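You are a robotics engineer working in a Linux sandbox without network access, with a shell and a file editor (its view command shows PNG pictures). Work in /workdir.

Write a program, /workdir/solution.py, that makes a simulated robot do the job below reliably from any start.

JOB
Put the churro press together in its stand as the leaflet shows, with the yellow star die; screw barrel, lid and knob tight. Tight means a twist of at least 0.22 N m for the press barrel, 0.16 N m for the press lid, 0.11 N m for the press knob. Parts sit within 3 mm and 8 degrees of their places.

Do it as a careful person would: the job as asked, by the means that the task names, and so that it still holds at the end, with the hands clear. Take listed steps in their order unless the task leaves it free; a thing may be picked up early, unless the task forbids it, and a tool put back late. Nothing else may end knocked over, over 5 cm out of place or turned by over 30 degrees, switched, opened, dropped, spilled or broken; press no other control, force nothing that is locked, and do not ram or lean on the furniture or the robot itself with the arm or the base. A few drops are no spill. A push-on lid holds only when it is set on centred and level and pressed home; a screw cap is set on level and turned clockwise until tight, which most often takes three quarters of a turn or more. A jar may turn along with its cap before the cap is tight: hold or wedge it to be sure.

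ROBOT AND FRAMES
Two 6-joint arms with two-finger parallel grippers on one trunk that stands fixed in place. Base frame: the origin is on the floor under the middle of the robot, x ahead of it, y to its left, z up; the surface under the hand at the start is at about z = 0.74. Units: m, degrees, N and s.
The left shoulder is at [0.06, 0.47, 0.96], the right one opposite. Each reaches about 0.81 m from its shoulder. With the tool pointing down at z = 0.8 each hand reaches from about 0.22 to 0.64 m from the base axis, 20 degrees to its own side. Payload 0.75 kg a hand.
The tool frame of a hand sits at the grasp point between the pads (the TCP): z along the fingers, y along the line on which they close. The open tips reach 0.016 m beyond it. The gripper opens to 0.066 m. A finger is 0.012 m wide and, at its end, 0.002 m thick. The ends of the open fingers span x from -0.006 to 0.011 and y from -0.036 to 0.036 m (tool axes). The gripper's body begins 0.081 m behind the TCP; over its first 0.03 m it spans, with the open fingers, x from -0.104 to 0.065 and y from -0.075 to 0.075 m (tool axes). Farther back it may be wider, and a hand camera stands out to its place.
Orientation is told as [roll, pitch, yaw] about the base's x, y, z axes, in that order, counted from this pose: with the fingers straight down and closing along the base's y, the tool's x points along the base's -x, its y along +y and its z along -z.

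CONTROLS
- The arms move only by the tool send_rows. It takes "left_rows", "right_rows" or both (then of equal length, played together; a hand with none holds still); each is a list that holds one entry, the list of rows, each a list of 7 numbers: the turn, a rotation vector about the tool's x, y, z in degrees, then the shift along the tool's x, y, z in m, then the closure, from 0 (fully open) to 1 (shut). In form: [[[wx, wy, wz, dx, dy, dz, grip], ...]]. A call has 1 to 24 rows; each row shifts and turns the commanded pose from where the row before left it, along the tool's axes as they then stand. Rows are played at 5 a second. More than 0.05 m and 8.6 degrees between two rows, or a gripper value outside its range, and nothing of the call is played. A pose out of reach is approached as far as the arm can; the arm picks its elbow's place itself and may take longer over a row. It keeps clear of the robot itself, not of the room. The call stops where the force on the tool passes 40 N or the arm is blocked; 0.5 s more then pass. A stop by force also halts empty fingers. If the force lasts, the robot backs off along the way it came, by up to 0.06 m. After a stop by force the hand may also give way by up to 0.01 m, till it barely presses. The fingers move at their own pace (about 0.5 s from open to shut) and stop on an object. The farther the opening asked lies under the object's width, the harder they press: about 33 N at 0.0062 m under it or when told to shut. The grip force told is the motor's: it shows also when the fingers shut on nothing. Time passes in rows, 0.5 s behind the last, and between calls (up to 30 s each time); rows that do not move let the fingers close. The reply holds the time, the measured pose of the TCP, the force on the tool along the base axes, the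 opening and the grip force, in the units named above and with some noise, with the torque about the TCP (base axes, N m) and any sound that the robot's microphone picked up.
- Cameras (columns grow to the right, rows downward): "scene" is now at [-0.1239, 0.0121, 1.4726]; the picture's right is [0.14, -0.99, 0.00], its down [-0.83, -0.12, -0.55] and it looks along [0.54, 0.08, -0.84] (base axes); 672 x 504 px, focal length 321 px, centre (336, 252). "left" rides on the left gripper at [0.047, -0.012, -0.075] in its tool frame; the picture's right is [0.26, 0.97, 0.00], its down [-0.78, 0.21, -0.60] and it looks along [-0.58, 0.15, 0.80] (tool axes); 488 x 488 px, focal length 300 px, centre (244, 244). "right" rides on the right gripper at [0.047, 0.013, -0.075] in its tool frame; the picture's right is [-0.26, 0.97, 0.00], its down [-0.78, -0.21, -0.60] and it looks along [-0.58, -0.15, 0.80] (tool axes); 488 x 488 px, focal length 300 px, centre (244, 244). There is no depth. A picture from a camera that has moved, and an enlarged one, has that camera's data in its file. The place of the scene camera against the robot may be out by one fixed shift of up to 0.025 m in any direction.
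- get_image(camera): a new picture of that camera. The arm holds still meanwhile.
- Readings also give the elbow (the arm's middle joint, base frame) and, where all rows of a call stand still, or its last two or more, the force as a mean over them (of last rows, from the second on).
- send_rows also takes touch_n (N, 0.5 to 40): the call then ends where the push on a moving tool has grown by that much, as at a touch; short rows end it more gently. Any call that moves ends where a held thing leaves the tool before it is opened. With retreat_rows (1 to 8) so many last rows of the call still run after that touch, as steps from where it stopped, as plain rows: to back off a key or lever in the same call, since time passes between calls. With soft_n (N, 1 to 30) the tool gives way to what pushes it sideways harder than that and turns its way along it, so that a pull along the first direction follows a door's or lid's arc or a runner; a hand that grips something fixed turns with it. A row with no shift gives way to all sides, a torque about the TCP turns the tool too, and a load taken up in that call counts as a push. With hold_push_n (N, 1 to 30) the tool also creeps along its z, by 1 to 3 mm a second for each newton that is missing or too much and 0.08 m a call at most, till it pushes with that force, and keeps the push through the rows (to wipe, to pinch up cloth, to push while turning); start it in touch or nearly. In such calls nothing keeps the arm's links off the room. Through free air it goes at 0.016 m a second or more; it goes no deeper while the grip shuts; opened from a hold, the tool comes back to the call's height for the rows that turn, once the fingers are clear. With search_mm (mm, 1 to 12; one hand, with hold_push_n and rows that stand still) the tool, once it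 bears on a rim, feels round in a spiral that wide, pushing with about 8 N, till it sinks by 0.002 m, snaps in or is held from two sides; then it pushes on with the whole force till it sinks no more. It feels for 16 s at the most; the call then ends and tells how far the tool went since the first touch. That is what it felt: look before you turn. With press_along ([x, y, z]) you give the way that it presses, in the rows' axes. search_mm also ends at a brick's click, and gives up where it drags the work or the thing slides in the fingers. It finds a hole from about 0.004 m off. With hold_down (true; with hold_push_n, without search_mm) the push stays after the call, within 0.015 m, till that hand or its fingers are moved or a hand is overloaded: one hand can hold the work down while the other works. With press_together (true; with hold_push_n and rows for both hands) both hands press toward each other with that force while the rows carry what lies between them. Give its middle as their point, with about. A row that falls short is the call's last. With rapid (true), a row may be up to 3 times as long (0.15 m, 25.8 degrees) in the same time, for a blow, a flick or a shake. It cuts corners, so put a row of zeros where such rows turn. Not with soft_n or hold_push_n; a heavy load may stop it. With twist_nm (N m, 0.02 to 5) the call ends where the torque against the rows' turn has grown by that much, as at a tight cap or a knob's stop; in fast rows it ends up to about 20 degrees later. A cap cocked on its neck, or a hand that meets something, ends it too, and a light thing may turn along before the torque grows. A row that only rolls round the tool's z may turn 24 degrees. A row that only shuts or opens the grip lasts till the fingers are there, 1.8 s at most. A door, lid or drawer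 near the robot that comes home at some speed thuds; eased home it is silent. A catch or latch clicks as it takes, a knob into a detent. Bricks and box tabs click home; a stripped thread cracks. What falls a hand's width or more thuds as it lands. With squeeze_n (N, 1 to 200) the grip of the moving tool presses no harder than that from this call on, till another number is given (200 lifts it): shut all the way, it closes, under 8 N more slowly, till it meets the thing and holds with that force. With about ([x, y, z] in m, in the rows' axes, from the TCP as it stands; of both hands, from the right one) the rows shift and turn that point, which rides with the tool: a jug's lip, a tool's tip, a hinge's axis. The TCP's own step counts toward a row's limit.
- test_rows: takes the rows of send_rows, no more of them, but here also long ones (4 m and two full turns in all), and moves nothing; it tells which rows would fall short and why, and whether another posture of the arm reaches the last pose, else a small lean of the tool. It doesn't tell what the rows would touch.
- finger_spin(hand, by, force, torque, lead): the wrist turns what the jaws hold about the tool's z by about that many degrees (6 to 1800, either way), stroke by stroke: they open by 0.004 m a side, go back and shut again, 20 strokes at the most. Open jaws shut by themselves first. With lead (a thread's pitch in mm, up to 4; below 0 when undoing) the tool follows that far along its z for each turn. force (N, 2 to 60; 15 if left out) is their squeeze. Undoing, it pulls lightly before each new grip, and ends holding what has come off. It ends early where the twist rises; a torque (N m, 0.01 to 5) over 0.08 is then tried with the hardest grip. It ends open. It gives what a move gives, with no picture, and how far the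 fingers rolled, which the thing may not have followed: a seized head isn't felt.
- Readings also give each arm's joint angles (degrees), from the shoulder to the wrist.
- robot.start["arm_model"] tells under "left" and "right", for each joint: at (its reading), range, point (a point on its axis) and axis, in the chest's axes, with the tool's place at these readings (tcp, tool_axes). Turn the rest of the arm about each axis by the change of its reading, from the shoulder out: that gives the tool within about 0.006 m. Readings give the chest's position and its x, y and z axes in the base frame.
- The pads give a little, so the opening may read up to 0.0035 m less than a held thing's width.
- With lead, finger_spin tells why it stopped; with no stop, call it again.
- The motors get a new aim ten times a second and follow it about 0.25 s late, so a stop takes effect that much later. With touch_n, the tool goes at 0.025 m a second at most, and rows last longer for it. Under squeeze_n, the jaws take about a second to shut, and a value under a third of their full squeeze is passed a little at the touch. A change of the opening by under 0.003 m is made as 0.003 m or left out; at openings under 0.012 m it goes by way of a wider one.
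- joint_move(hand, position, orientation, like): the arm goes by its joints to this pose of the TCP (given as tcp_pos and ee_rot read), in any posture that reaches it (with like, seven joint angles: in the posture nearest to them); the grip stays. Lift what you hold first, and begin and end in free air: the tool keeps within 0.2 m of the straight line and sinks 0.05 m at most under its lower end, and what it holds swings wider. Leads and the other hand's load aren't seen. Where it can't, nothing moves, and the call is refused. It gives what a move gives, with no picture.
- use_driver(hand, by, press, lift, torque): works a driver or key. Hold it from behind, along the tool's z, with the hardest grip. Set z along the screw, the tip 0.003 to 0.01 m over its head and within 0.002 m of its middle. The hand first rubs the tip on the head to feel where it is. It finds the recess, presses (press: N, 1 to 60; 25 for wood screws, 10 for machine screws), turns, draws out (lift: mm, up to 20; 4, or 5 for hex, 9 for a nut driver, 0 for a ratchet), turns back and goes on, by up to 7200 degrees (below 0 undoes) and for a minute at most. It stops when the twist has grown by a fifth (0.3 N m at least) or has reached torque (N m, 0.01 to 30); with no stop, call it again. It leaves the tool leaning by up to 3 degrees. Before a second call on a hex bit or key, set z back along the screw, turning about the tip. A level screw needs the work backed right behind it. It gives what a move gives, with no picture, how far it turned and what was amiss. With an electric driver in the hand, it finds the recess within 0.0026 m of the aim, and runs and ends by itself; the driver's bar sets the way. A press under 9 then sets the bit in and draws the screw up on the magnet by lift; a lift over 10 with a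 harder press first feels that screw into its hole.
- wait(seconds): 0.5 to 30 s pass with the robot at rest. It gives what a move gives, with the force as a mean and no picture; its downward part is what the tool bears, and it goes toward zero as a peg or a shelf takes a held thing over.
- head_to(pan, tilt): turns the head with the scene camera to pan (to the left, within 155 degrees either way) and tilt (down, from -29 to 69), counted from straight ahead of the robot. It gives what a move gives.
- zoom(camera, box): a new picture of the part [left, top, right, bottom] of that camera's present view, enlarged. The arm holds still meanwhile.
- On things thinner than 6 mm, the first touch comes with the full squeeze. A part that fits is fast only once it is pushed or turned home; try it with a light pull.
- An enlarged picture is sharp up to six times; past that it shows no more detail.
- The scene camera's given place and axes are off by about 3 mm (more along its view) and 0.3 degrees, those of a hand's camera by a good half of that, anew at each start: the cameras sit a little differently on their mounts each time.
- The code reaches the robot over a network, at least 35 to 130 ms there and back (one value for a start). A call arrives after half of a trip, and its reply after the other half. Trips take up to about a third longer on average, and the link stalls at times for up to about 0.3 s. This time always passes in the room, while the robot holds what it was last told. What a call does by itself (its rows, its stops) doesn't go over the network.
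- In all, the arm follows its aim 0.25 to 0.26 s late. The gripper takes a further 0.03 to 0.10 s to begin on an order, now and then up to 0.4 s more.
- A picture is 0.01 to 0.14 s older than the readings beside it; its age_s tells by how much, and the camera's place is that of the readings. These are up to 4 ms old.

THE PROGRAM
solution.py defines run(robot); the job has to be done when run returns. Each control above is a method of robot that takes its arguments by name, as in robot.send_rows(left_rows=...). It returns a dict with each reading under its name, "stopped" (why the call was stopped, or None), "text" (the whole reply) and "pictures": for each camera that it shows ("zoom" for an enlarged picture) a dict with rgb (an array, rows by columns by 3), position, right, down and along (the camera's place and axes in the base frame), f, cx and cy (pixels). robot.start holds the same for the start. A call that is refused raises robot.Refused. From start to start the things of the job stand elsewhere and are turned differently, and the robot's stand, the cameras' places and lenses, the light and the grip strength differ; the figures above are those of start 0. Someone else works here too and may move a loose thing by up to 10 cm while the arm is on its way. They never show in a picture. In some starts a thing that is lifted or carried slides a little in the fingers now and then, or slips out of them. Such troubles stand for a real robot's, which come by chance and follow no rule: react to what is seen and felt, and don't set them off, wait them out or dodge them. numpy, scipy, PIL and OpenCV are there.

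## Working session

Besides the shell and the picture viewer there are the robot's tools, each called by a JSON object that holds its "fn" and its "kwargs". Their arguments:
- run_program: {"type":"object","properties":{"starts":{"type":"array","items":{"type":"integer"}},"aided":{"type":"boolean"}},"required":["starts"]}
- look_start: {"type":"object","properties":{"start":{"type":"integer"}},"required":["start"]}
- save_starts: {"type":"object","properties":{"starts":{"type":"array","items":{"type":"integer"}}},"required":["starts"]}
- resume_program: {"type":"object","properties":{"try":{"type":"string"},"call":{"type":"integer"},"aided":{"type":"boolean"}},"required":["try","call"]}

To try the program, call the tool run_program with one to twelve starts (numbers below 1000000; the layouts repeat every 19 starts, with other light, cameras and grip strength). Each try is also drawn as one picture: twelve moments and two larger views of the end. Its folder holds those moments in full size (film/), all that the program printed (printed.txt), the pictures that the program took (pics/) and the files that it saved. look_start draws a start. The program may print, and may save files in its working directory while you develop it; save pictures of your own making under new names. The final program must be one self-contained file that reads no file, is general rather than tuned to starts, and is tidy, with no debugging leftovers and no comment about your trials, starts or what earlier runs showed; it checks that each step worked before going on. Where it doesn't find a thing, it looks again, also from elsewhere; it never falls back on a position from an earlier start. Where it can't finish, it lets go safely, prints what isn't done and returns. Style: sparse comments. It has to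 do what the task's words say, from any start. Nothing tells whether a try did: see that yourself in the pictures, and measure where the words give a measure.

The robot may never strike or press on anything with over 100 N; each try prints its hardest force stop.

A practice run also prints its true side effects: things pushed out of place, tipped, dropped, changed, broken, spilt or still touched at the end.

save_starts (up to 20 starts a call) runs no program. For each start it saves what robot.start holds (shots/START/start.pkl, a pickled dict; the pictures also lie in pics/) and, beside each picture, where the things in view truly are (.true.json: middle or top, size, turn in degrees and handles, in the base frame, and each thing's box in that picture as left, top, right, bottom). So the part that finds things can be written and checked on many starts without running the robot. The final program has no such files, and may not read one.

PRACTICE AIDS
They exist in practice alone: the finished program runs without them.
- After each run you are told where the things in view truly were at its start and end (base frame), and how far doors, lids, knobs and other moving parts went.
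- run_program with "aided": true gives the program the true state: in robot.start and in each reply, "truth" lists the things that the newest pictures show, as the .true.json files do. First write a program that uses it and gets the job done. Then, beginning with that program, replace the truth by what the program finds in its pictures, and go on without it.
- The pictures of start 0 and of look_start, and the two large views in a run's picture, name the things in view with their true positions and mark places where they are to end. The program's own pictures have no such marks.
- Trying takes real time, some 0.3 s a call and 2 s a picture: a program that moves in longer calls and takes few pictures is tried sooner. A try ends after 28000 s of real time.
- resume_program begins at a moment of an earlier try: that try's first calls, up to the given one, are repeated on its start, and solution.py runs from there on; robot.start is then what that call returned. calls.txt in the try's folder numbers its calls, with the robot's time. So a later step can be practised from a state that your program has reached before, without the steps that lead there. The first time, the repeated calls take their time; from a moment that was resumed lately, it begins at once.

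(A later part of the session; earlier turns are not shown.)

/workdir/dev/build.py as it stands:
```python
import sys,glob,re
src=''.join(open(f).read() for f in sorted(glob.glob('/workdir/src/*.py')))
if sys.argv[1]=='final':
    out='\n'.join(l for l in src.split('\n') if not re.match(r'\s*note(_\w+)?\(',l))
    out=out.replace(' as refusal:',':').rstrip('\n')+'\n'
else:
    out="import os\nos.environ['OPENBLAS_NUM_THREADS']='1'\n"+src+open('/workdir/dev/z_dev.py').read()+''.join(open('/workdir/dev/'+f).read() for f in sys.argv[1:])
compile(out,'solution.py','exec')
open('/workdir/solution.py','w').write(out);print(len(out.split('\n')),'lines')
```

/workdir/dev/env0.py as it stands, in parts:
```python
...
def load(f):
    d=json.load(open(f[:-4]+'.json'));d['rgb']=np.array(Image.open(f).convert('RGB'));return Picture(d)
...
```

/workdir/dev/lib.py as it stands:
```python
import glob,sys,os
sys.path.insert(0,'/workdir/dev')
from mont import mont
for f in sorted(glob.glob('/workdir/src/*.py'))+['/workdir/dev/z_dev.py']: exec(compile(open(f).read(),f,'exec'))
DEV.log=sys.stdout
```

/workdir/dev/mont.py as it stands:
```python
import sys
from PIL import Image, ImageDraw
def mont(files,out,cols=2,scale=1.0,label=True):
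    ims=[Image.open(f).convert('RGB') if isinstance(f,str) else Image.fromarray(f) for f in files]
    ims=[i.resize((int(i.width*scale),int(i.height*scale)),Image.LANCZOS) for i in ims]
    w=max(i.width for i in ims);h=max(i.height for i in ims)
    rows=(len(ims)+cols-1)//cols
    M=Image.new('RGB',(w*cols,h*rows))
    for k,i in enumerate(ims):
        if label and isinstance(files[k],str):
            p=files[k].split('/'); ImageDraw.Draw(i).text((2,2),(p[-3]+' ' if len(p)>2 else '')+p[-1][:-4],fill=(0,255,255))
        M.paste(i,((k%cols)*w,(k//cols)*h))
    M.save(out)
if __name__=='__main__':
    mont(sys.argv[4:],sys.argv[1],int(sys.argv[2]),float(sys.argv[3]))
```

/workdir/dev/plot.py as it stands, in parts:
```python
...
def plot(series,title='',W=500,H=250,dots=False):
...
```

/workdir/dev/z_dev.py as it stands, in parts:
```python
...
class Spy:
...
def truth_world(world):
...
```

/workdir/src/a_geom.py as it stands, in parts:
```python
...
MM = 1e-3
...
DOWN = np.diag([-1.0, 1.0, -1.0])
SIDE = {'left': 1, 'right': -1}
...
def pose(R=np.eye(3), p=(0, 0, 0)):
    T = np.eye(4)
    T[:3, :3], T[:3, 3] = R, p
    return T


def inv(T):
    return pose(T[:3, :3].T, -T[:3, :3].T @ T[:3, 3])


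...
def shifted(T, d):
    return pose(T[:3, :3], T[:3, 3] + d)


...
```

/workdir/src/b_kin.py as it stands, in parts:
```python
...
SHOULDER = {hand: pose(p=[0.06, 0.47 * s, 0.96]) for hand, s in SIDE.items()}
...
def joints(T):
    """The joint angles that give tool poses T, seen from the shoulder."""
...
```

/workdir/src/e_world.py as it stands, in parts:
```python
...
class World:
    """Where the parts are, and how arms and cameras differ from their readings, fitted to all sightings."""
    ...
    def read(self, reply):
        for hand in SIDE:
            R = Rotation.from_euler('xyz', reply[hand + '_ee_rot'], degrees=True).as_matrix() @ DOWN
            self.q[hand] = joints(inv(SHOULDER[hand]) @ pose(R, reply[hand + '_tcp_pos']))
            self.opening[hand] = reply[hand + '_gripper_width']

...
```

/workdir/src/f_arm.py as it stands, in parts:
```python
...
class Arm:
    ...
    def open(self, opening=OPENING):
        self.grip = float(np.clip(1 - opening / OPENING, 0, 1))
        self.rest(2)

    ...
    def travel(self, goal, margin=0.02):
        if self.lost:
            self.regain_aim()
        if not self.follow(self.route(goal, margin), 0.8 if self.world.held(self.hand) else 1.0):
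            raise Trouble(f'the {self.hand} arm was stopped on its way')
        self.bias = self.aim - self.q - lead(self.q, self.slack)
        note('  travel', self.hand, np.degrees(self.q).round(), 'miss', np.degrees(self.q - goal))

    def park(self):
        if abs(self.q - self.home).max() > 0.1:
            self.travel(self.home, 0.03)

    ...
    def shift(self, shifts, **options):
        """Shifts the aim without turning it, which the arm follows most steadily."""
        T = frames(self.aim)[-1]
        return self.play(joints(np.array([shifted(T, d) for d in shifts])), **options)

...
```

{"fn": "resume_program", "kwargs": {"try": "015_start22", "call": 480, "aided": true}}

```text
start 22: the program ran to its end; ended at 1669 s after 1047 calls; force stops 0; side effects: none; picture: runs/016_start22/film.png
truly, at the start (base frame, m): press stand middle [0.329, -0.011, 0.765], turned -3.0 degrees; nozzle ring middle [0.452, 0.164, 0.758], turned 47.0 degrees; star die middle [0.343, 0.23, 0.758], turned -90.0 degrees; sealing ring middle [0.433, 0.28, 0.756], turned -90.0 degrees; press piston middle [0.424, -0.428, 0.838], turned -12.0 degrees; handle bar middle [0.338, -0.21, 0.754], turned -90.0 degrees; press barrel middle [0.444, -0.146, 0.811], turned -69.0 degrees; press lid middle [0.292, -0.417, 0.751], turned 98.0 degrees; press knob middle [0.479, -0.425, 0.753], turned -166.0 degrees; flat die middle [0.343, 0.15, 0.758], turned -90.0 degrees; barrel tray middle [0.388, -0.25, 0.749], turned -90.0 degrees; nozzle tray middle [0.388, 0.23, 0.749], turned -90.0 degrees; churro press leaflet middle [0.687, -0.044, 0.873], turned -92.0 degrees; round die middle [0.343, 0.31, 0.758], turned -90.0 degrees
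truly, at the end (base frame, m): press stand middle [0.267, -0.039, 0.765], turned -4.0 degrees; nozzle ring middle [0.267, -0.039, 0.792], turned -66.0 degrees; star die middle [0.268, -0.04, 0.783], turned -101.0 degrees; sealing ring middle [0.268, -0.039, 0.794], turned -129.0 degrees; press piston middle [0.268, -0.039, 0.89], turned 50.0 degrees; handle bar middle [0.267, -0.038, 0.97], turned 176.0 degrees; press barrel middle [0.267, -0.039, 0.861], turned 90.0 degrees; press lid middle [0.267, -0.039, 0.929], turned -22.0 degrees; press knob middle [0.222, -0.125, 0.753], turned 100.0 degrees; round die middle [0.343, 0.31, 0.758], turned -90.0 degrees; flat die middle [0.343, 0.15, 0.758], turned -90.0 degrees; nozzle tray middle [0.388, 0.23, 0.749], turned -90.0 degrees
```

{"fn": "run_program", "kwargs": {"starts": [2], "aided": true}}

```text
start 2: the program ran to its end; ended at 637 s after 406 calls; force stops 0; side effects: none; picture: runs/017_start2/film.png
truly, at the start (base frame, m): press stand middle [0.484, -0.013, 0.765], turned -95.0 degrees; nozzle ring middle [0.475, 0.133, 0.758], turned 82.0 degrees; star die middle [0.311, 0.27, 0.749], turned 45.0 degrees; sealing ring middle [0.483, 0.28, 0.756], turned -90.0 degrees; press piston middle [0.53, -0.418, 0.838], turned 57.0 degrees; handle bar middle [0.388, -0.21, 0.754], turned -90.0 degrees; press barrel middle [0.445, -0.16, 0.811], turned -32.0 degrees; press lid middle [0.421, -0.437, 0.751], turned 103.0 degrees; press knob middle [0.327, -0.32, 0.753], turned 85.0 degrees; flat die middle [0.393, 0.15, 0.758], turned -90.0 degrees; barrel tray middle [0.438, -0.25, 0.749], turned -90.0 degrees; nozzle tray middle [0.438, 0.23, 0.749], turned -90.0 degrees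; round die middle [0.393, 0.31, 0.758], turned -90.0 degrees
truly, at the end (base frame, m): press stand middle [0.484, -0.013, 0.765], turned -95.0 degrees; nozzle ring middle [0.475, 0.133, 0.758], turned 82.0 degrees; star die middle [0.311, 0.27, 0.749], turned 45.0 degrees; sealing ring middle [0.483, 0.28, 0.756], turned -90.0 degrees; press piston middle [0.53, -0.418, 0.838], turned 57.0 degrees; handle bar middle [0.388, -0.21, 0.754], turned -90.0 degrees; press barrel middle [0.445, -0.16, 0.811], turned -32.0 degrees; press lid middle [0.421, -0.437, 0.751], turned 103.0 degrees; press knob middle [0.327, -0.32, 0.753], turned 85.0 degrees; round die middle [0.393, 0.31, 0.758], turned -90.0 degrees; flat die middle [0.393, 0.15, 0.758], turned -90.0 degrees; nozzle tray middle [0.438, 0.23, 0.749], turned -90.0 degrees; barrel tray middle [0.438, -0.25, 0.749], turned -90.0 degrees
```

```bash
cd /workdir && grep BENCH runs/017_start2/log.txt | cut -c17- | sed 's/  */ /g'; L=runs/016_start22/log.txt; grep -E "closed|lifted|HOVER|left|SCREWED|SOUND|STOP|PLACED|CHECK|in hand" $L | cut -c1-170 | head -30
```

```text
 r 0.37 z 0.94 q3 103 runs 4 ang 0.4 lat [0.3 0.2 0.2 0.2 0.5 0.5 0.5 0.5 0.7 0.6] dz [1.4 1.8 0.8 2.4 0.8 1.1 2.2 1.8 0.5]
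 r 0.46 z 1.07 q3 51 runs 3 ang 0.4 lat [0.3 1.7 2.4 2. 1.4 2.2 3.2 3. 2.9 2.7] dz [0.9 1.7 1.2 1.1 1.9 1.5 1.5 1.5 1.6]
 r 0.31 z 0.81 q3 127 runs 3 ang 0.4 lat [0.2 0.2 0.3 0.6 0.1 0.3 0.2 0.2 0.5 0.3] dz [1.5 1.2 1.3 2.2 1.6 1.8 1.2 1.5 1.3]
 r 0.34 z 1.00 q3 100 runs 8 ang 0.2 lat [0.5 0.4 0.2 0.6 1. 0.2 0.3 0.2 1. 0.4] dz [2.1 2.1 0.4 1.3 2.2 1.6 1. 1.6 1.8]
 r 0.41 z 1.07 q3 68 runs 2 ang 0.8 lat [0.4 2.1 2.6 1.8 1.6 2. 1.6 2.5 2.2 2.6] dz [0.8 1.8 0.1 1.8 1.2 2.1 0.8 1.9 2.3]
 r 0.41 z 1.07 q3 71 runs 6 ang 0.7 lat [0.2 0.8 1.6 2.7 2.8 2. 2.6 2.7 2.1 2.7] dz [0.8 1.2 1.4 1.3 0.9 2.8 0.5 1.2 1.4]
 r 0.44 z 1.07 q3 60 runs 3 ang 0.1 lat [0.1 1. 2. 1.1 1.1 1.6 1.5 1.4 1.1 1.4] dz [0.6 1.9 1.2 1.1 2.6 1.7 1.6 2.2 0.9]
 r 0.33 z 1.07 q3 90 runs 3 ang 0.4 lat [0.4 1.8 3. 2.1 2.3 2.3 1.9 2.3 1.9 1.6] dz [1. 1.4 1.1 2.1 1.3 1.1 1.9 1.5 0.3]
 r 0.41 z 1.00 q3 84 runs 2 ang 1.3 lat [0.3 0.7 0.6 0.6 1.2 0.4 0.5 0.8 1.1 0.8] dz [1.4 1. 2. 1.2 2. 0.8 0.9 2. 2.5]
 r 0.42 z 0.94 q3 91 runs 4 ang 0.3 lat [0.4 0.4 0.6 0.6 0.5 0.8 0.4 0.4 0.6 0.4] dz [1.2 1.9 1.2 1.2 2.3 1.5 1.1 1.2 1.5]
 r 0.44 z 1.00 q3 75 runs 3 ang 0.8 lat [0.4 0.8 1.1 1.2 1.3 1. 1. 0.8 1.1 1. ] dz [2.1 1.2 1.9 0.6 2. 2.6 0.7 1.2 1.7]
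 r 0.31 z 0.94 q3 116 runs 5 ang 0.3 lat [0. 0.4 0.6 0.4 0.7 0.4 0.7 1. 0.9 1. ] dz [1.4 2.2 1.2 1.1 2.1 1.1 1.9 1.6 1.2]
 r 0.53 z 0.94 q3 54 runs 8 ang 1.9 lat [0.9 0.8 0.5 0.3 1.5 1.2 1.7 1.4 1.2 1.2] dz [0.2 2.1 0.6 2.4 0.1 1.9 2. 1. 1.2]
 r 0.46 z 1.00 q3 69 runs 5 ang 1.5 lat [0.3 0.4 0.1 0.6 0.2 0.3 0.3 0.1 0.1 0.1] dz [2.6 0.9 2. 1. 1.5 0.9 2.3 1.1 2.2]
 r 0.35 z 0.94 q3 108 runs 8 ang 0.2 lat [0.1 0.6 0.9 0.6 0.5 0.8 0.7 0.9 0.7 0.8] dz [1.1 1.5 1.3 2.1 1.8 1.4 1.5 1.3 1.6]
 r 0.33 z 1.07 q3 89 runs 5 ang 0.5 lat [0.1 2.3 2.4 2.4 2.1 1.7 2. 2.2 1.7 1.7] dz [1.8 0.5 1.6 1.2 1.6 1. 1.5 0.8 1.4]
 r 0.42 z 1.07 q3 66 runs 4 ang 0.6 lat [0.4 2.3 2. 2.1 2.7 2.8 2.7 3.3 3.2 2.7] dz [1. 1.2 1.9 2.4 0.5 2.7 1.2 0.1 1.8]
 r 0.44 z 1.07 q3 61 runs 4 ang 0.3 lat [0.3 2.6 2.8 2.7 2.7 2.6 3.1 3.5 3.6 3.9] dz [1.4 1.6 1.6 1.2 1.1 1.6 1.6 1.7 0.5]
 r 0.47 z 1.00 q3 67 runs 6 ang 2.1 lat [0.1 0.2 0.2 0.5 0.2 0.3 0.3 0.2 0.4 0.3] dz [1.4 2.3 2. 0.6 1.4 2.4 0.9 1.6 1.2]
 r 0.36 z 1.07 q3 82 runs 5 ang 0.6 lat [0.3 2.5 2. 2.9 2.5 3. 2.7 2.5 2.6 2.8] dz [0.9 0.5 2.4 0.9 2. 0.5 1.3 2. 1.6]
 r 0.38 z 0.94 q3 100 runs 3 ang 0.1 lat [0.3 0.2 0.5 0.8 1. 1.1 1.2 0.9 1.2 1. ] dz [2.1 0.8 1.6 1.8 1.4 0. 1.9 1.3 2.3]
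 r 0.30 z 0.94 q3 117 runs 5 ang 0.4 lat [0.3 0.9 1.9 0.4 1. 0.6 0.5 0.5 0.7 1. ] dz [1.6 1.8 2.2 1.4 1.3 1. 1.3 1.4 1.2]
 r 0.42 z 0.81 q3 102 runs 5 ang 0.3 lat [0.4 0.4 0.8 0.8 0.6 0.8 0.8 0.9 0.7 1.1] dz [1.8 1.3 0.5 1.7 1.2 1.7 1.8 1.5 1.3]
 r 0.34 z 1.00 q3 101 runs 5 ang 0.4 lat [0.4 0.4 0.3 0.6 0.3 0.6 0.5 0.9 0.9 0.9] dz [0.4 1.6 1.9 1.1 1.7 1.5 1.5 1.5 2. ]
 498   625 closed lid 53.0 32.4 [ 1.09 -0.73  0.63  0.19 -0.36 -0.21]
 500   628 lifted lid 53.199999999999996 in hand [ 0.20 -0.49  0.44 -0.38 -0.04 -0.20] TRUE lid @500 [0.292, -0.418, 0.789] yaw 98.0 tilt 0 z [0.777, 0.8]
 500   628 HOVER lid [  64.67   23.18   65.27    1.48   89.04 -142.12]
 532   666 left 47.654557259070636
 605   735 in hand [ 0.36  0.94 15.49]
 679   802 in hand [ 0.57  0.58 14.69]
 758   879 in hand [ 0.82  0.17 15.54]
 837   959 in hand [ 0.31  0.55 15.29]
 869   985 SCREWED lid 1389 [-3.15 -0.04 182.10 -0.02  0.48 -20.49] TRUE lid @869 [0.267, -0.039, 0.929] yaw -22.0 tilt 0 z [0.918, 0.94] TRUE stand @869 [0.267, -0.039, 
 869   985 CHECKPOINT lid 869
 888  1014 closed bar 21.1 33.2 [ 2.38  1.12  1.29 -0.09  0.03 -0.05]
 890  1016 lifted bar 21.1 in hand [-1.00  0.06  1.31  0.57 -0.38 -0.11] TRUE bar @890 [0.338, -0.209, 0.793] yaw -90.0 tilt 1 z [0.785, 0.802]
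 890  1016 HOVER bar [64.72 22.77 64.16  1.65 90.16 68.08]
 932  1066 left 6.687885009981853
 937  1071 PLACED bar [ 0.25  1.14 222.43 -1.62  0.73 -179.82] TRUE bar @937 [0.267, -0.038, 0.97] yaw 176.0 tilt 0 z [0.962, 0.978] TRUE stand @937 [0.267, -0.039, 0.765
 937  1071 CHECKPOINT bar 937
 958  1104 closed knob 28.2 33.1 [ 0.55 -2.56  1.24 -0.38  0.42  0.03]
 960  1106 lifted knob 28.2 in hand [-0.47  0.37  1.43  0.64 -0.50  0.05] TRUE knob @960 [0.478, -0.427, 0.792] yaw -167.0 tilt 1 z [0.778, 0.806]
 960  1106 HOVER knob [  64.62   24.39   59.24    1.45   94.82 -141.9 ]
 984  1145 left 17.43681545441755
 984  1145 CHECKPOINT knob 984
1040  1188 SOUND right joints allow a turn about the tool's z of: [10.0, -330.0] | heard: thud
1057  1215 in hand [ 1.34  0.94 27.59]
1134  1288 in hand [ 3.45 -0.41 27.56]
1214  1367 in hand [ 2.79 -0.85 29.42]
1294  1445 in hand [ 3.21 -1.16 27.8 ]
1371  1519 in hand [ 3.11 -0.72 28.54]
1448  1592 in hand [ 3.56 -0.22 29.01]
1523  1664 in hand [ 2.66 -0.86 27.92]
1527  1669 SCREWED knob 2208 [-19.87 -3.50 353.21 -0.03  1.41 -0.85] TRUE knob @1527 [0.222, -0.125, 0.753] yaw 100.0 tilt 0 z [0.74, 0.767] TRUE stand @1527 [0.267, -0.0
```

```bash
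cd /workdir && L=runs/016_start22/log.txt; awk '$1>=500 && $1<=536' $L | cut -c1-135 | grep -v "line up"; grep " T " $L | head -15 | cut -c12-100;  awk '$1>=852 && $1<=869' $L | cut -c1-60 | grep screw; echo;  awk '$1>=960 && $1<=988' $L | cut -c1-135| grep -v "line up";  grep " T .*knob" $L | head -3 | cut -c12-150
```

```text
 500   628   see lid    right score 0.82 share 0.89 chi   1.5 [-0.70  1.02 -0.20 -0.09 -0.01  0.00] (289.1 -419.3 777.5 lean 0.3 yaw 98
 500   628 lifted lid 53.199999999999996 in hand [ 0.20 -0.49  0.44 -0.38 -0.04 -0.20] TRUE lid @500 [0.292, -0.418, 0.789] yaw 98.0 ti
 500   628 HOVER lid [  64.67   23.18   65.27    1.48   89.04 -142.12]
 501   628   see piston scene score 0.84 share 0.36 chi   0.2 [ 0.26  0.37  0.80 -0.01 -0.18 -0.00] (265.2 -40.2 792.8 lean 0.2 yaw -4)
 503   637   travel right [  65.   24.   66.    1.   89. -142.] miss [ 0.19  0.33  0.59 -0.04 -0.28  0.06]
 504   637   see piston scene score 0.87 share 0.16 chi   1.4 [-0.14  0.54  0.42  0.10 -0.03  0.00] (264.9 -39.9 792.4 lean 0.1 yaw -4)
 505   637   see lid    scene score 0.97 share 0.20 chi   6.7 [-1.49  0.07  1.08  0.00  0.97 -0.02] (261.7 -40.9 997.3 lean 1.3 yaw -79
 506   637   see stand  right score 0.92 share 0.34 chi   5.4 [-0.30  0.33 -0.56  0.01  0.43 -0.04] (264.5 -40.4 739.4 lean 0.4 yaw -4)
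 507   637   see piston right score 0.80 share 0.23 chi  62.8 [ 1.05  0.42  4.90 -0.25  1.47 -0.00] (266.1 -40.0 796.9 lean 1.5 yaw -4)
 508   637   see lid    right score 0.85 share 0.88 chi   0.7 [ 0.13 -0.04  0.18 -0.17 -0.13  0.00] (263.1 -41.0 996.3 lean 0.7 yaw -79
 516   654     lower [ 1.21 -0.03 -75.23 -0.23  0.13  0.15] pushed 0.0 [2.4, 2.9, 6.6]
 517   654     lower [ 1.51  0.13 -73.15 -0.09  0.08  0.15] pushed 0.0 [2.6, 4.1, 7.2]
 518   655     lower [ 1.51  0.26 -70.55 -0.09  0.08  0.13] pushed 0.0 [2.5, 3.2, 6.1]
 519   656     lower [ 1.52  0.38 -68.65 -0.09  0.08  0.12] pushed 0.0 [2.8, 4.5, 6.8]
 520   657     lower [ 1.32  0.20 -67.05 -0.09  0.08  0.12] pushed 0.1 [-2.8, -4.9, 1.9]
 521   657     lower [ 1.12 -0.12 -65.23 -0.23  0.12  0.10] pushed 0.0 [1.6, 3.6, 6.2]
 522   658     lower [ 1.02 -0.21 -64.34 -0.23  0.12  0.10] pushed 0.9 [2.5, 2.5, 6.6]
 523   659     lower [ 1.20  0.14 -61.65 -0.14  0.17  0.09] pushed 0.0 [1.8, 2.7, 6.5]
 524   660     lower [ 1.29 -0.39 -61.13 -0.28  0.21  0.08] pushed 1.4 [1.3, 1.8, 7.0]
 525   661     lower [ 1.52  0.05 -58.54 -0.23  0.12  0.07] pushed 0.3 [1.5, 3.3, 6.9]
 526   662     lower [ 1.69  0.16 -56.23 -0.28  0.21  0.05] pushed 0.0 [2.0, 2.4, 6.6]
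 527   662     lower [ 1.49  0.08 -54.74 -0.28  0.21  0.05] pushed 0.2 [0.8, 2.0, 6.7]
 528   663     lower [ 1.60  0.40 -52.34 -0.28  0.21  0.04] pushed 0.0 [2.1, 2.6, 6.6]
 529   664     lower [ 1.82  0.31 -49.23 -0.37  0.16  0.02] pushed 0.0 [1.0, 2.6, 7.5]
 530   665     lower [ 1.30 -0.10 -48.62 -0.41  0.25  0.11] pushed 1.3 [2.5, 3.3, 9.3]
 531   666     lower [ 1.06 -1.19 -48.37 -0.73  0.43  0.09] pushed 3.0 [5.8, 10.3, 14.3]
 532   666     lower [ 1.05 -1.02 -47.65 -0.86  0.47  0.08] pushed 4.1 [7.0, 15.0, 18.0]
 532   666 left 47.654557259070636
 533   667   screw 6 twist -0.07 lag6 0.48 (270.1 -38.0 952.7 lean 1.0 yaw -85) [1.3, -0.7, 7.0] 0.0532
 534   668   screw 12 twist -0.12 lag6 0.52 (269.9 -38.3 952.7 lean 1.1 yaw -91) [7.7, 14.8, 18.1] 0.0532
 535   669   screw 18 twist -0.14 lag6 0.75 (269.9 -38.1 952.6 lean 1.2 yaw -97) [4.5, 8.2, 15.7] 0.0532
 536   670   screw 24 twist -0.10 lag6 0.54 (269.9 -38.1 952.6 lean 1.2 yaw -103) [5.7, 10.1, 15.7] 0.0532
T 90 lid [0.271, -0.037, 0.964] y-168.0 t5; piston [0.27, -0.036, 0.89] y52.0 t2; bar [0.
T 180 lid [0.272, -0.037, 0.957] y102.0 t5; piston [0.27, -0.037, 0.89] y52.0 t1; bar [0.
T 270 lid [0.272, -0.037, 0.956] y11.0 t5; piston [0.269, -0.038, 0.89] y51.0 t1; bar [0.
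T 360 lid [0.268, -0.037, 0.936] y-79.0 t0; piston [0.268, -0.037, 0.89] y51.0 t1; bar [0
T 453 lid [0.271, -0.036, 0.936] y-173.0 t2; piston [0.27, -0.036, 0.891] y51.0 t2; bar [
T 543 lid [0.272, -0.039, 0.935] y97.0 t2; piston [0.271, -0.039, 0.891] y50.0 t2; bar [0
T 633 lid [0.267, -0.04, 0.934] y7.0 t0; piston [0.268, -0.039, 0.89] y50.0 t0; bar [0.33
T 723 lid [0.269, -0.036, 0.934] y-84.0 t1; piston [0.269, -0.036, 0.891] y50.0 t1; bar [
T 813 lid [0.272, -0.037, 0.934] y-174.0 t2; piston [0.271, -0.037, 0.891] y50.0 t2; bar 
T 903 lid [0.27, -0.04, 0.933] y96.0 t1; piston [0.27, -0.04, 0.891] y50.0 t1; bar [0.338
T 993 lid [0.267, -0.039, 0.931] y7.0 t0; piston [0.268, -0.038, 0.89] y50.0 t0; bar [0.3
T 1083 lid [0.268, -0.038, 0.931] y-83.0 t1; piston [0.269, -0.038, 0.89] y50.0 t1; bar [
T 1173 lid [0.269, -0.039, 0.93] y-173.0 t1; piston [0.269, -0.038, 0.89] y50.0 t1; bar [
T 1263 lid [0.267, -0.038, 0.93] y98.0 t1; piston [0.268, -0.038, 0.89] y50.0 t1; bar [0.
T 1353 lid [0.267, -0.037, 0.929] y9.0 t1; piston [0.268, -0.037, 0.89] y50.0 t1; bar [0.
 852   970   screw 1341 twist -0.03 lag6 0.28 (265.2 -40.1 9
 853   971   screw 1347 twist -0.06 lag6 0.38 (265.0 -39.9 9
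 854   972   screw 1353 twist -0.08 lag6 0.37 (264.9 -39.9 9
 856   973   screw 1359 twist -0.08 lag6 0.32 (264.8 -39.9 9
 857   974   screw 1365 twist -0.14 lag6 0.83 (264.8 -39.8 9
 858   974   screw 1371 twist -0.16 lag6 1.00 (264.7 -39.7 9
 859   976   screw 1377 twist -0.26 lag6 1.43 (264.4 -39.6 9
 860   976   screw 1380 twist -0.26 lag6 1.37 (264.6 -39.3 9
 861   977   screw 1383 twist -0.29 lag6 1.18 (264.8 -39.1 9
 862   978   screw 1386 twist -0.29 lag6 1.49 (264.4 -39.9 9
 863   979   screw 1389 twist -0.33 lag6 1.36 (264.4 -39.7 9

 960  1106   see knob   right score 0.97 share 0.57 chi   6.7 [ 0.15  2.70  0.22  0.28 -0.25  0.01] (475.5 -429.5 778.0 lean 1.0 yaw -1
 960  1106 lifted knob 28.2 in hand [-0.47  0.37  1.43  0.64 -0.50  0.05] TRUE knob @960 [0.478, -0.427, 0.792] yaw -167.0 tilt 1 z [0.
 960  1106 HOVER knob [  64.62   24.39   59.24    1.45   94.82 -141.9 ]
 961  1106   see piston scene score 0.88 share 0.13 chi  57.1 [-6.00  1.04 -1.23  0.24  2.19  0.01] (258.6 -39.8 790.7 lean 2.2 yaw -4)
 963  1117   travel right [  65.   23.   61.    2.   94. -142.] miss [ 0.51 -1.22  1.79  0.1  -0.63  0.26]
 964  1117   see piston scene score 0.74 share 0.09 chi   0.1 [ 0.21 -0.13  0.44 -0.21 -0.14 -0.00] (264.8 -41.0 792.4 lean 0.3 yaw -4)
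 965  1117   see knob   scene score 0.80 share 0.29 chi  60.1 [ 1.09 -0.31  0.52 -0.08 -3.42 -0.00] (259.5 -43.6 1012.3 lean 3.3 yaw 41
 966  1117   see stand  right score 0.88 share 0.26 chi   5.0 [-0.24  0.21 -0.95 -0.15  0.28  0.03] (264.4 -40.6 739.0 lean 0.3 yaw -4)
 967  1117   see piston right score 0.73 share 0.10 chi   4.5 [ 1.01 -0.74  2.51 -0.48  0.33 -0.00] (265.6 -41.6 794.5 lean 0.6 yaw -4)
 968  1117   see knob   right score 0.92 share 0.57 chi  52.1 [-1.11  0.00 -0.73 -0.61  3.11 -0.03] (258.4 -43.6 1011.5 lean 0.7 yaw 41
 979  1141     lower [ 0.78  1.29 -19.64  1.69 -1.24  0.03] pushed 0.2 [12.8, 24.3, 6.9]
 980  1142     lower [ 1.17  1.21 -18.34  1.69 -1.24  0.03] pushed 0.2 [11.9, 23.6, 5.3]
 981  1143     lower [ 1.37  1.62 -17.84  1.69 -1.24  0.02] pushed 1.1 [9.9, 19.2, 3.5]
 982  1144     lower [ 1.33  1.40 -17.59  1.42 -1.16  0.01] pushed 2.3 [10.8, 22.4, 7.7]
 983  1144     lower [ 1.56  1.82 -17.46  1.24 -1.02  0.00] pushed 3.6 [10.3, 22.1, 8.1]
 984  1145     lower [ 1.45  1.56 -17.44  1.11 -0.98 -0.00] pushed 5.1 [10.6, 22.2, 9.4]
 984  1145 left 17.43681545441755
 984  1145 CHECKPOINT knob 984
 985  1146   screw 6 twist -0.03 lag6 0.40 (263.5 -42.5 987.5 lean 1.5 yaw 35) [1.8, 4.7, -0.5] 0.0282
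 986  1147   screw 12 twist -0.03 lag6 0.24 (263.2 -42.3 987.5 lean 1.6 yaw 29) [4.6, 8.4, 1.0] 0.0282
 987  1147   screw 18 twist -0.02 lag6 0.20 (263.1 -42.0 987.4 lean 1.5 yaw 23) [2.6, 6.9, 0.0] 0.0282
 988  1148   screw 24 twist -0.03 lag6 0.19 (262.9 -42.0 987.3 lean 1.5 yaw 17) [5.5, 9.6, 1.4] 0.0282
T 90 knob [0.265, -0.04, 1.003] y-50.0 t3; piston [0.268, -0.039, 0.89] y50.0 t0; bar [0.267, -0.038, 0.97] y176.0 t0;
T 180 knob [0.266, -0.04, 1.003] y-140.0 t3; piston [0.268, -0.039, 0.89] y50.0 t0; bar [0.267, -0.038, 0.97] y176.0 t0;
T 270 knob [0.266, -0.041, 1.004] y130.0 t1; piston [0.268, -0.039, 0.89] y50.0 t0; bar [0.267, -0.038, 0.97] y176.0 t0;
```

```bash
cd /workdir && cat > dev/x6.py <<'EOF'
def run(robot):
    robot=Spy(robot);world=World();world.read(robot.start);arms={h:Arm(robot,world,h) for h in SIDE};truth_world(world)
    for a in arms.values(): a.park()
    a=arms['left'];out=[]
    for r,z in((.42,.83),(.44,1.0)):
        T=pose(DOWN,[.06+r,.47,z])
        for d,st in(([0,-1,0],.15),([1,0,0],.15),([0,0,-1],.15),([0,0,-1],.5)):
            d=np.array(d,float);a.travel(joints(inv(SHOULDER['left'])@shifted(T,-d*.03)));a.shift([d*.003*k for k in range(1,9)]);M=[]
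            for k in range(50):
                a.shift([d*st*MM]);M.append(np.r_[a.reply['left_tcp_pos'],a.reply['left_ee_rot'],a.reply['left_wrist_force'],a.reply['left_moment'],a.aim,a.q])
            out.append((r,z,d,st,np.array(M)))
    pickle.dump(out,open('out.pkl','wb'))
EOF
python3 dev/build.py x6.py; cat dev/plot.py
```

```text
1004 lines
import numpy as np,cv2
COL=[(0,0,0),(220,0,0),(0,0,255),(0,150,0),(200,120,0),(160,0,160)]
def plot(series,title='',W=500,H=250,dots=False):
    im=np.full((H,W,3),255,np.uint8)
    S=[(np.arange(len(s)),np.array(s)) if not isinstance(s,tuple) else tuple(map(np.array,s)) for s in series]
    x0,x1=min(x.min() for x,y in S),max(x.max() for x,y in S);y0,y1=min(y.min() for x,y in S),max(y.max() for x,y in S)
    f=lambda x,y:np.c_[10+(x-x0)/(x1-x0+1e-12)*(W-20),H-10-(y-y0)/(y1-y0+1e-12)*(H-30)].round().astype(np.int32)
    if y0<0<y1: cv2.polylines(im,[f(np.array([x0,x1]),np.zeros(2))],False,(190,190,190))
    if x0<0<x1: cv2.polylines(im,[f(np.zeros(2),np.array([y0,y1]))],False,(190,190,190))
    for (x,y),c in zip(S,COL):
        p=f(x,y)
        if not dots: cv2.polylines(im,[p],False,c,1,cv2.LINE_AA)
        for a in p: cv2.circle(im,tuple(a.tolist()),1 if dots else 2,c,-1)
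    cv2.putText(im,'%s x %.2f..%.2f y %.2f..%.2f'%(title,x0,x1,y0,y1),(4,13),0,.42,(0,0,0),1,cv2.LINE_AA);cv2.rectangle(im,(0,0),(W-1,H-1),(0,0,0))
    return im
```

{"fn": "run_program", "kwargs": {"starts": [2], "aided": true}}

```text
start 2: the program ran to its end; ended at 371 s after 420 calls; force stops 0; side effects: none; picture: runs/018_start2/film.png
truly, at the start (base frame, m): press stand middle [0.484, -0.013, 0.765], turned -95.0 degrees; nozzle ring middle [0.475, 0.133, 0.758], turned 82.0 degrees; star die middle [0.311, 0.27, 0.749], turned 45.0 degrees; sealing ring middle [0.483, 0.28, 0.756], turned -90.0 degrees; press piston middle [0.53, -0.418, 0.838], turned 57.0 degrees; handle bar middle [0.388, -0.21, 0.754], turned -90.0 degrees; press barrel middle [0.445, -0.16, 0.811], turned -32.0 degrees; press lid middle [0.421, -0.437, 0.751], turned 103.0 degrees; press knob middle [0.327, -0.32, 0.753], turned 85.0 degrees; flat die middle [0.393, 0.15, 0.758], turned -90.0 degrees; barrel tray middle [0.438, -0.25, 0.749], turned -90.0 degrees; nozzle tray middle [0.438, 0.23, 0.749], turned -90.0 degrees; round die middle [0.393, 0.31, 0.758], turned -90.0 degrees
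truly, at the end (base frame, m): press stand middle [0.484, -0.013, 0.765], turned -95.0 degrees; nozzle ring middle [0.475, 0.133, 0.758], turned 82.0 degrees; star die middle [0.311, 0.27, 0.749], turned 45.0 degrees; sealing ring middle [0.483, 0.28, 0.756], turned -90.0 degrees; press piston middle [0.53, -0.418, 0.838], turned 57.0 degrees; handle bar middle [0.388, -0.21, 0.754], turned -90.0 degrees; press barrel middle [0.445, -0.16, 0.811], turned -32.0 degrees; press lid middle [0.421, -0.437, 0.751], turned 103.0 degrees; press knob middle [0.327, -0.32, 0.753], turned 85.0 degrees; yellow t-shirt middle [0.691, 0.468, 0.777], its own corners (two of the hem, then the upper outer ends) [[0.688, 0.472, 0.769], [0.697, 0.463, 0.746], [0.712, 0.537, 0.746], [0.702, 0.388, 0.766]], the middle of its top edge [0.753, 0.472, 0.75], 21% lying open; round die middle [0.393, 0.31, 0.758], turned -90.0 degrees; white wash basket middle [0.698, 0.475, 0.78], turned 0.0 degrees; nozzle tray middle [0.438, 0.23, 0.749], turned -90.0 degrees; flat die middle [0.393, 0.15, 0.758], turned -90.0 degrees; barrel tray middle [0.438, -0.25, 0.749], turned -90.0 degrees
```

```bash
cd /workdir/dev && python3 - <<'EOF'
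from lib import *
from plot import plot
I=[]
for r,z,d,st,M in pickle.load(open('../runs/018_start2/out.pkl','rb')):
    P=(M[:,:3]-M[0,:3])/MM
    if st>.3: P=P-np.outer(np.arange(50)*st,d)
    I.append(plot([P[:,0],P[:,1],P[:,2],(M[:,4]-M[0,4])*3.5],'z%.2f %s'%(z,d),W=360,H=240))
cv2.imwrite('../v/a.png',np.vstack([np.hstack(I[:4]),np.hstack(I[4:])]))
EOF
```

```text
(no output)
```

View /workdir/v/a.png

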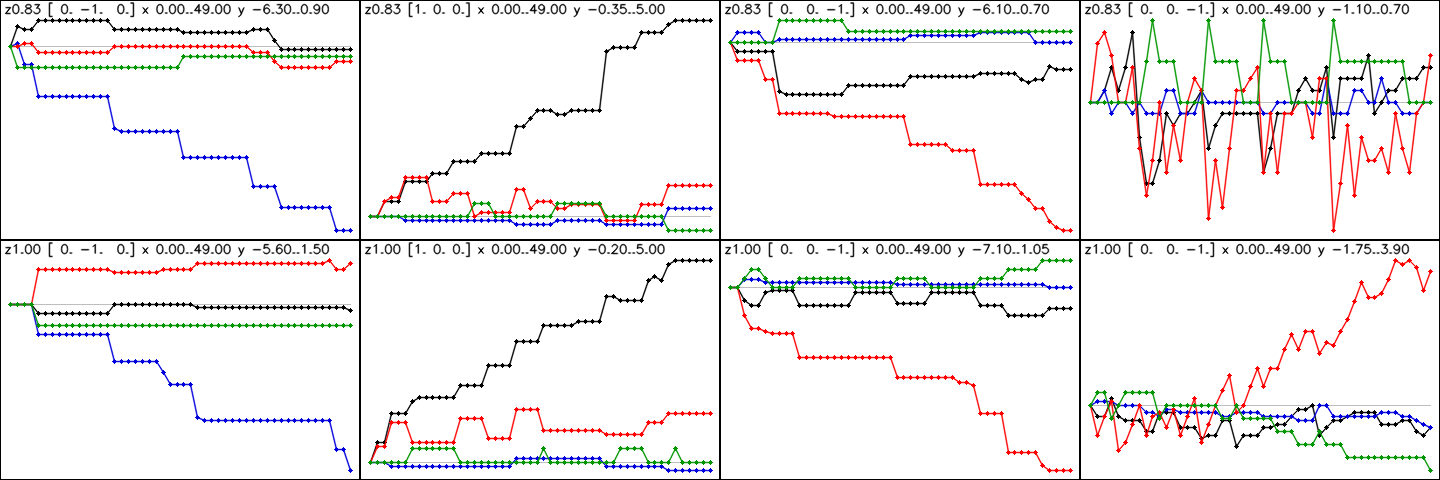

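```bash
cd /workdir/runs/016_start22; ls pics | grep png | tr '\n' ' ' | cut -c1-400; python3 /workdir/dev/mont.py /workdir/v/a.png 4 0.75 ../015_start22/pics/480_zoom.png fit/0501_scene_piston.jpg fit/0507_right_piston.jpg fit/0868_right_lid.jpg fit/0937_right_bar.jpg fit/0961_scene_piston.jpg fit/0965_scene_knob.jpg fit/0968_right_knob.jpg
```

```text
1018_zoom.png 1019_zoom.png 1022_zoom.png 1023_zoom.png 1024_zoom.png 1025_zoom.png 1026_zoom.png 1059_zoom.png 1075_zoom.png 1091_zoom.png 1102_zoom.png 1117_zoom.png 1127_zoom.png 1143_zoom.png 1159_zoom.png 1178_zoom.png 1195_zoom.png 1197_zoom.png 1213_zoom.png 1229_zoom.png 1245_zoom.png 1257_zoom.png 1276_zoom.png 1285_zoom.png 1301_zoom.png 1317_zoom.png 1333_zoom.png 1339_zoom.png 1357_zooTraceback (most recent call last):
  File "/workdir/dev/mont.py", line 15, in <module>
    mont(sys.argv[4:],sys.argv[1],int(sys.argv[2]),float(sys.argv[3]))
    ~~~~^^^^^^^^^^^^^^^^^^^^^^^^^^^^^^^^^^^^^^^^^^^^^^^^^^^^^^^^^^^^^^
  File "/workdir/dev/mont.py", line 4, in mont
    ims=[Image.open(f).convert('RGB') if isinstance(f,str) else Image.fromarray(f) for f in files]
         ~~~~~~~~~~^^^
    fp = builtins.open(filename, "rb")
FileNotFoundError: [Errno 2] No such file or directory: '../015_start22/pics/480_zoom.png'
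```

View /workdir/v/a.png

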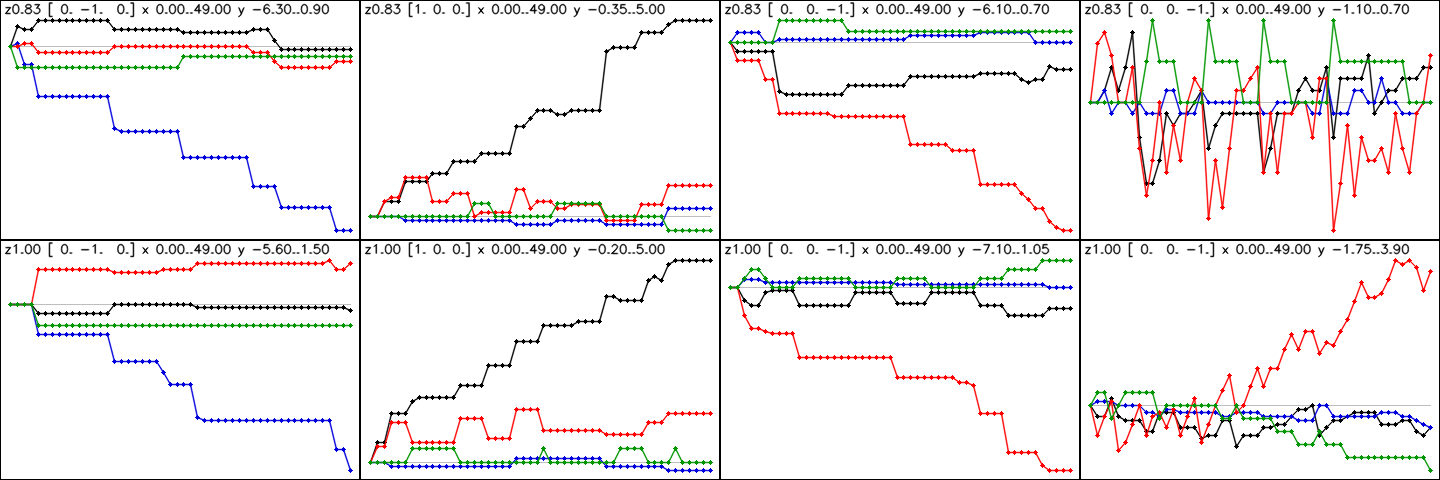

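```bash
cd /workdir/runs/016_start22; cat > /workdir/dev/crop.py <<'EOF'
import sys,cv2,numpy as np,os
cols,S=int(sys.argv[1]),int(sys.argv[2]);L=[]
for a in sys.argv[3:]:
    f,*z=a.split(':');im=cv2.imread(f);h,w=im.shape[:2];k=int(min(h,w)/2/float(z[0] if z else 1));cx,cy=(int(w*float(z[1])),int(h*float(z[2]))) if len(z)>1 else (w//2,h//2)
    o=cv2.resize(im[max(cy-k,0):cy+k,max(cx-k,0):cx+k],(S,S),interpolation=cv2.INTER_AREA);cv2.putText(o,os.path.basename(f)[:-4],(3,12),0,.4,(255,255,0));L.append(o)
while len(L)%cols: L.append(0*L[0])
cv2.imwrite('/workdir/v/a.png',np.vstack([np.hstack(L[i:i+cols]) for i in range(0,len(L),cols)]))
EOF
python3 /workdir/dev/crop.py 4 380 ../015_start22/fit/0422_right_piston.jpg fit/0501_scene_piston.jpg:2:.5:.25 fit/0507_right_piston.jpg fit/0868_right_lid.jpg fit/0937_right_bar.jpg fit/0961_scene_piston.jpg:2:.5:.25 fit/0965_scene_knob.jpg:2 fit/0968_right_knob.jpg
```

```text
(no output)
```

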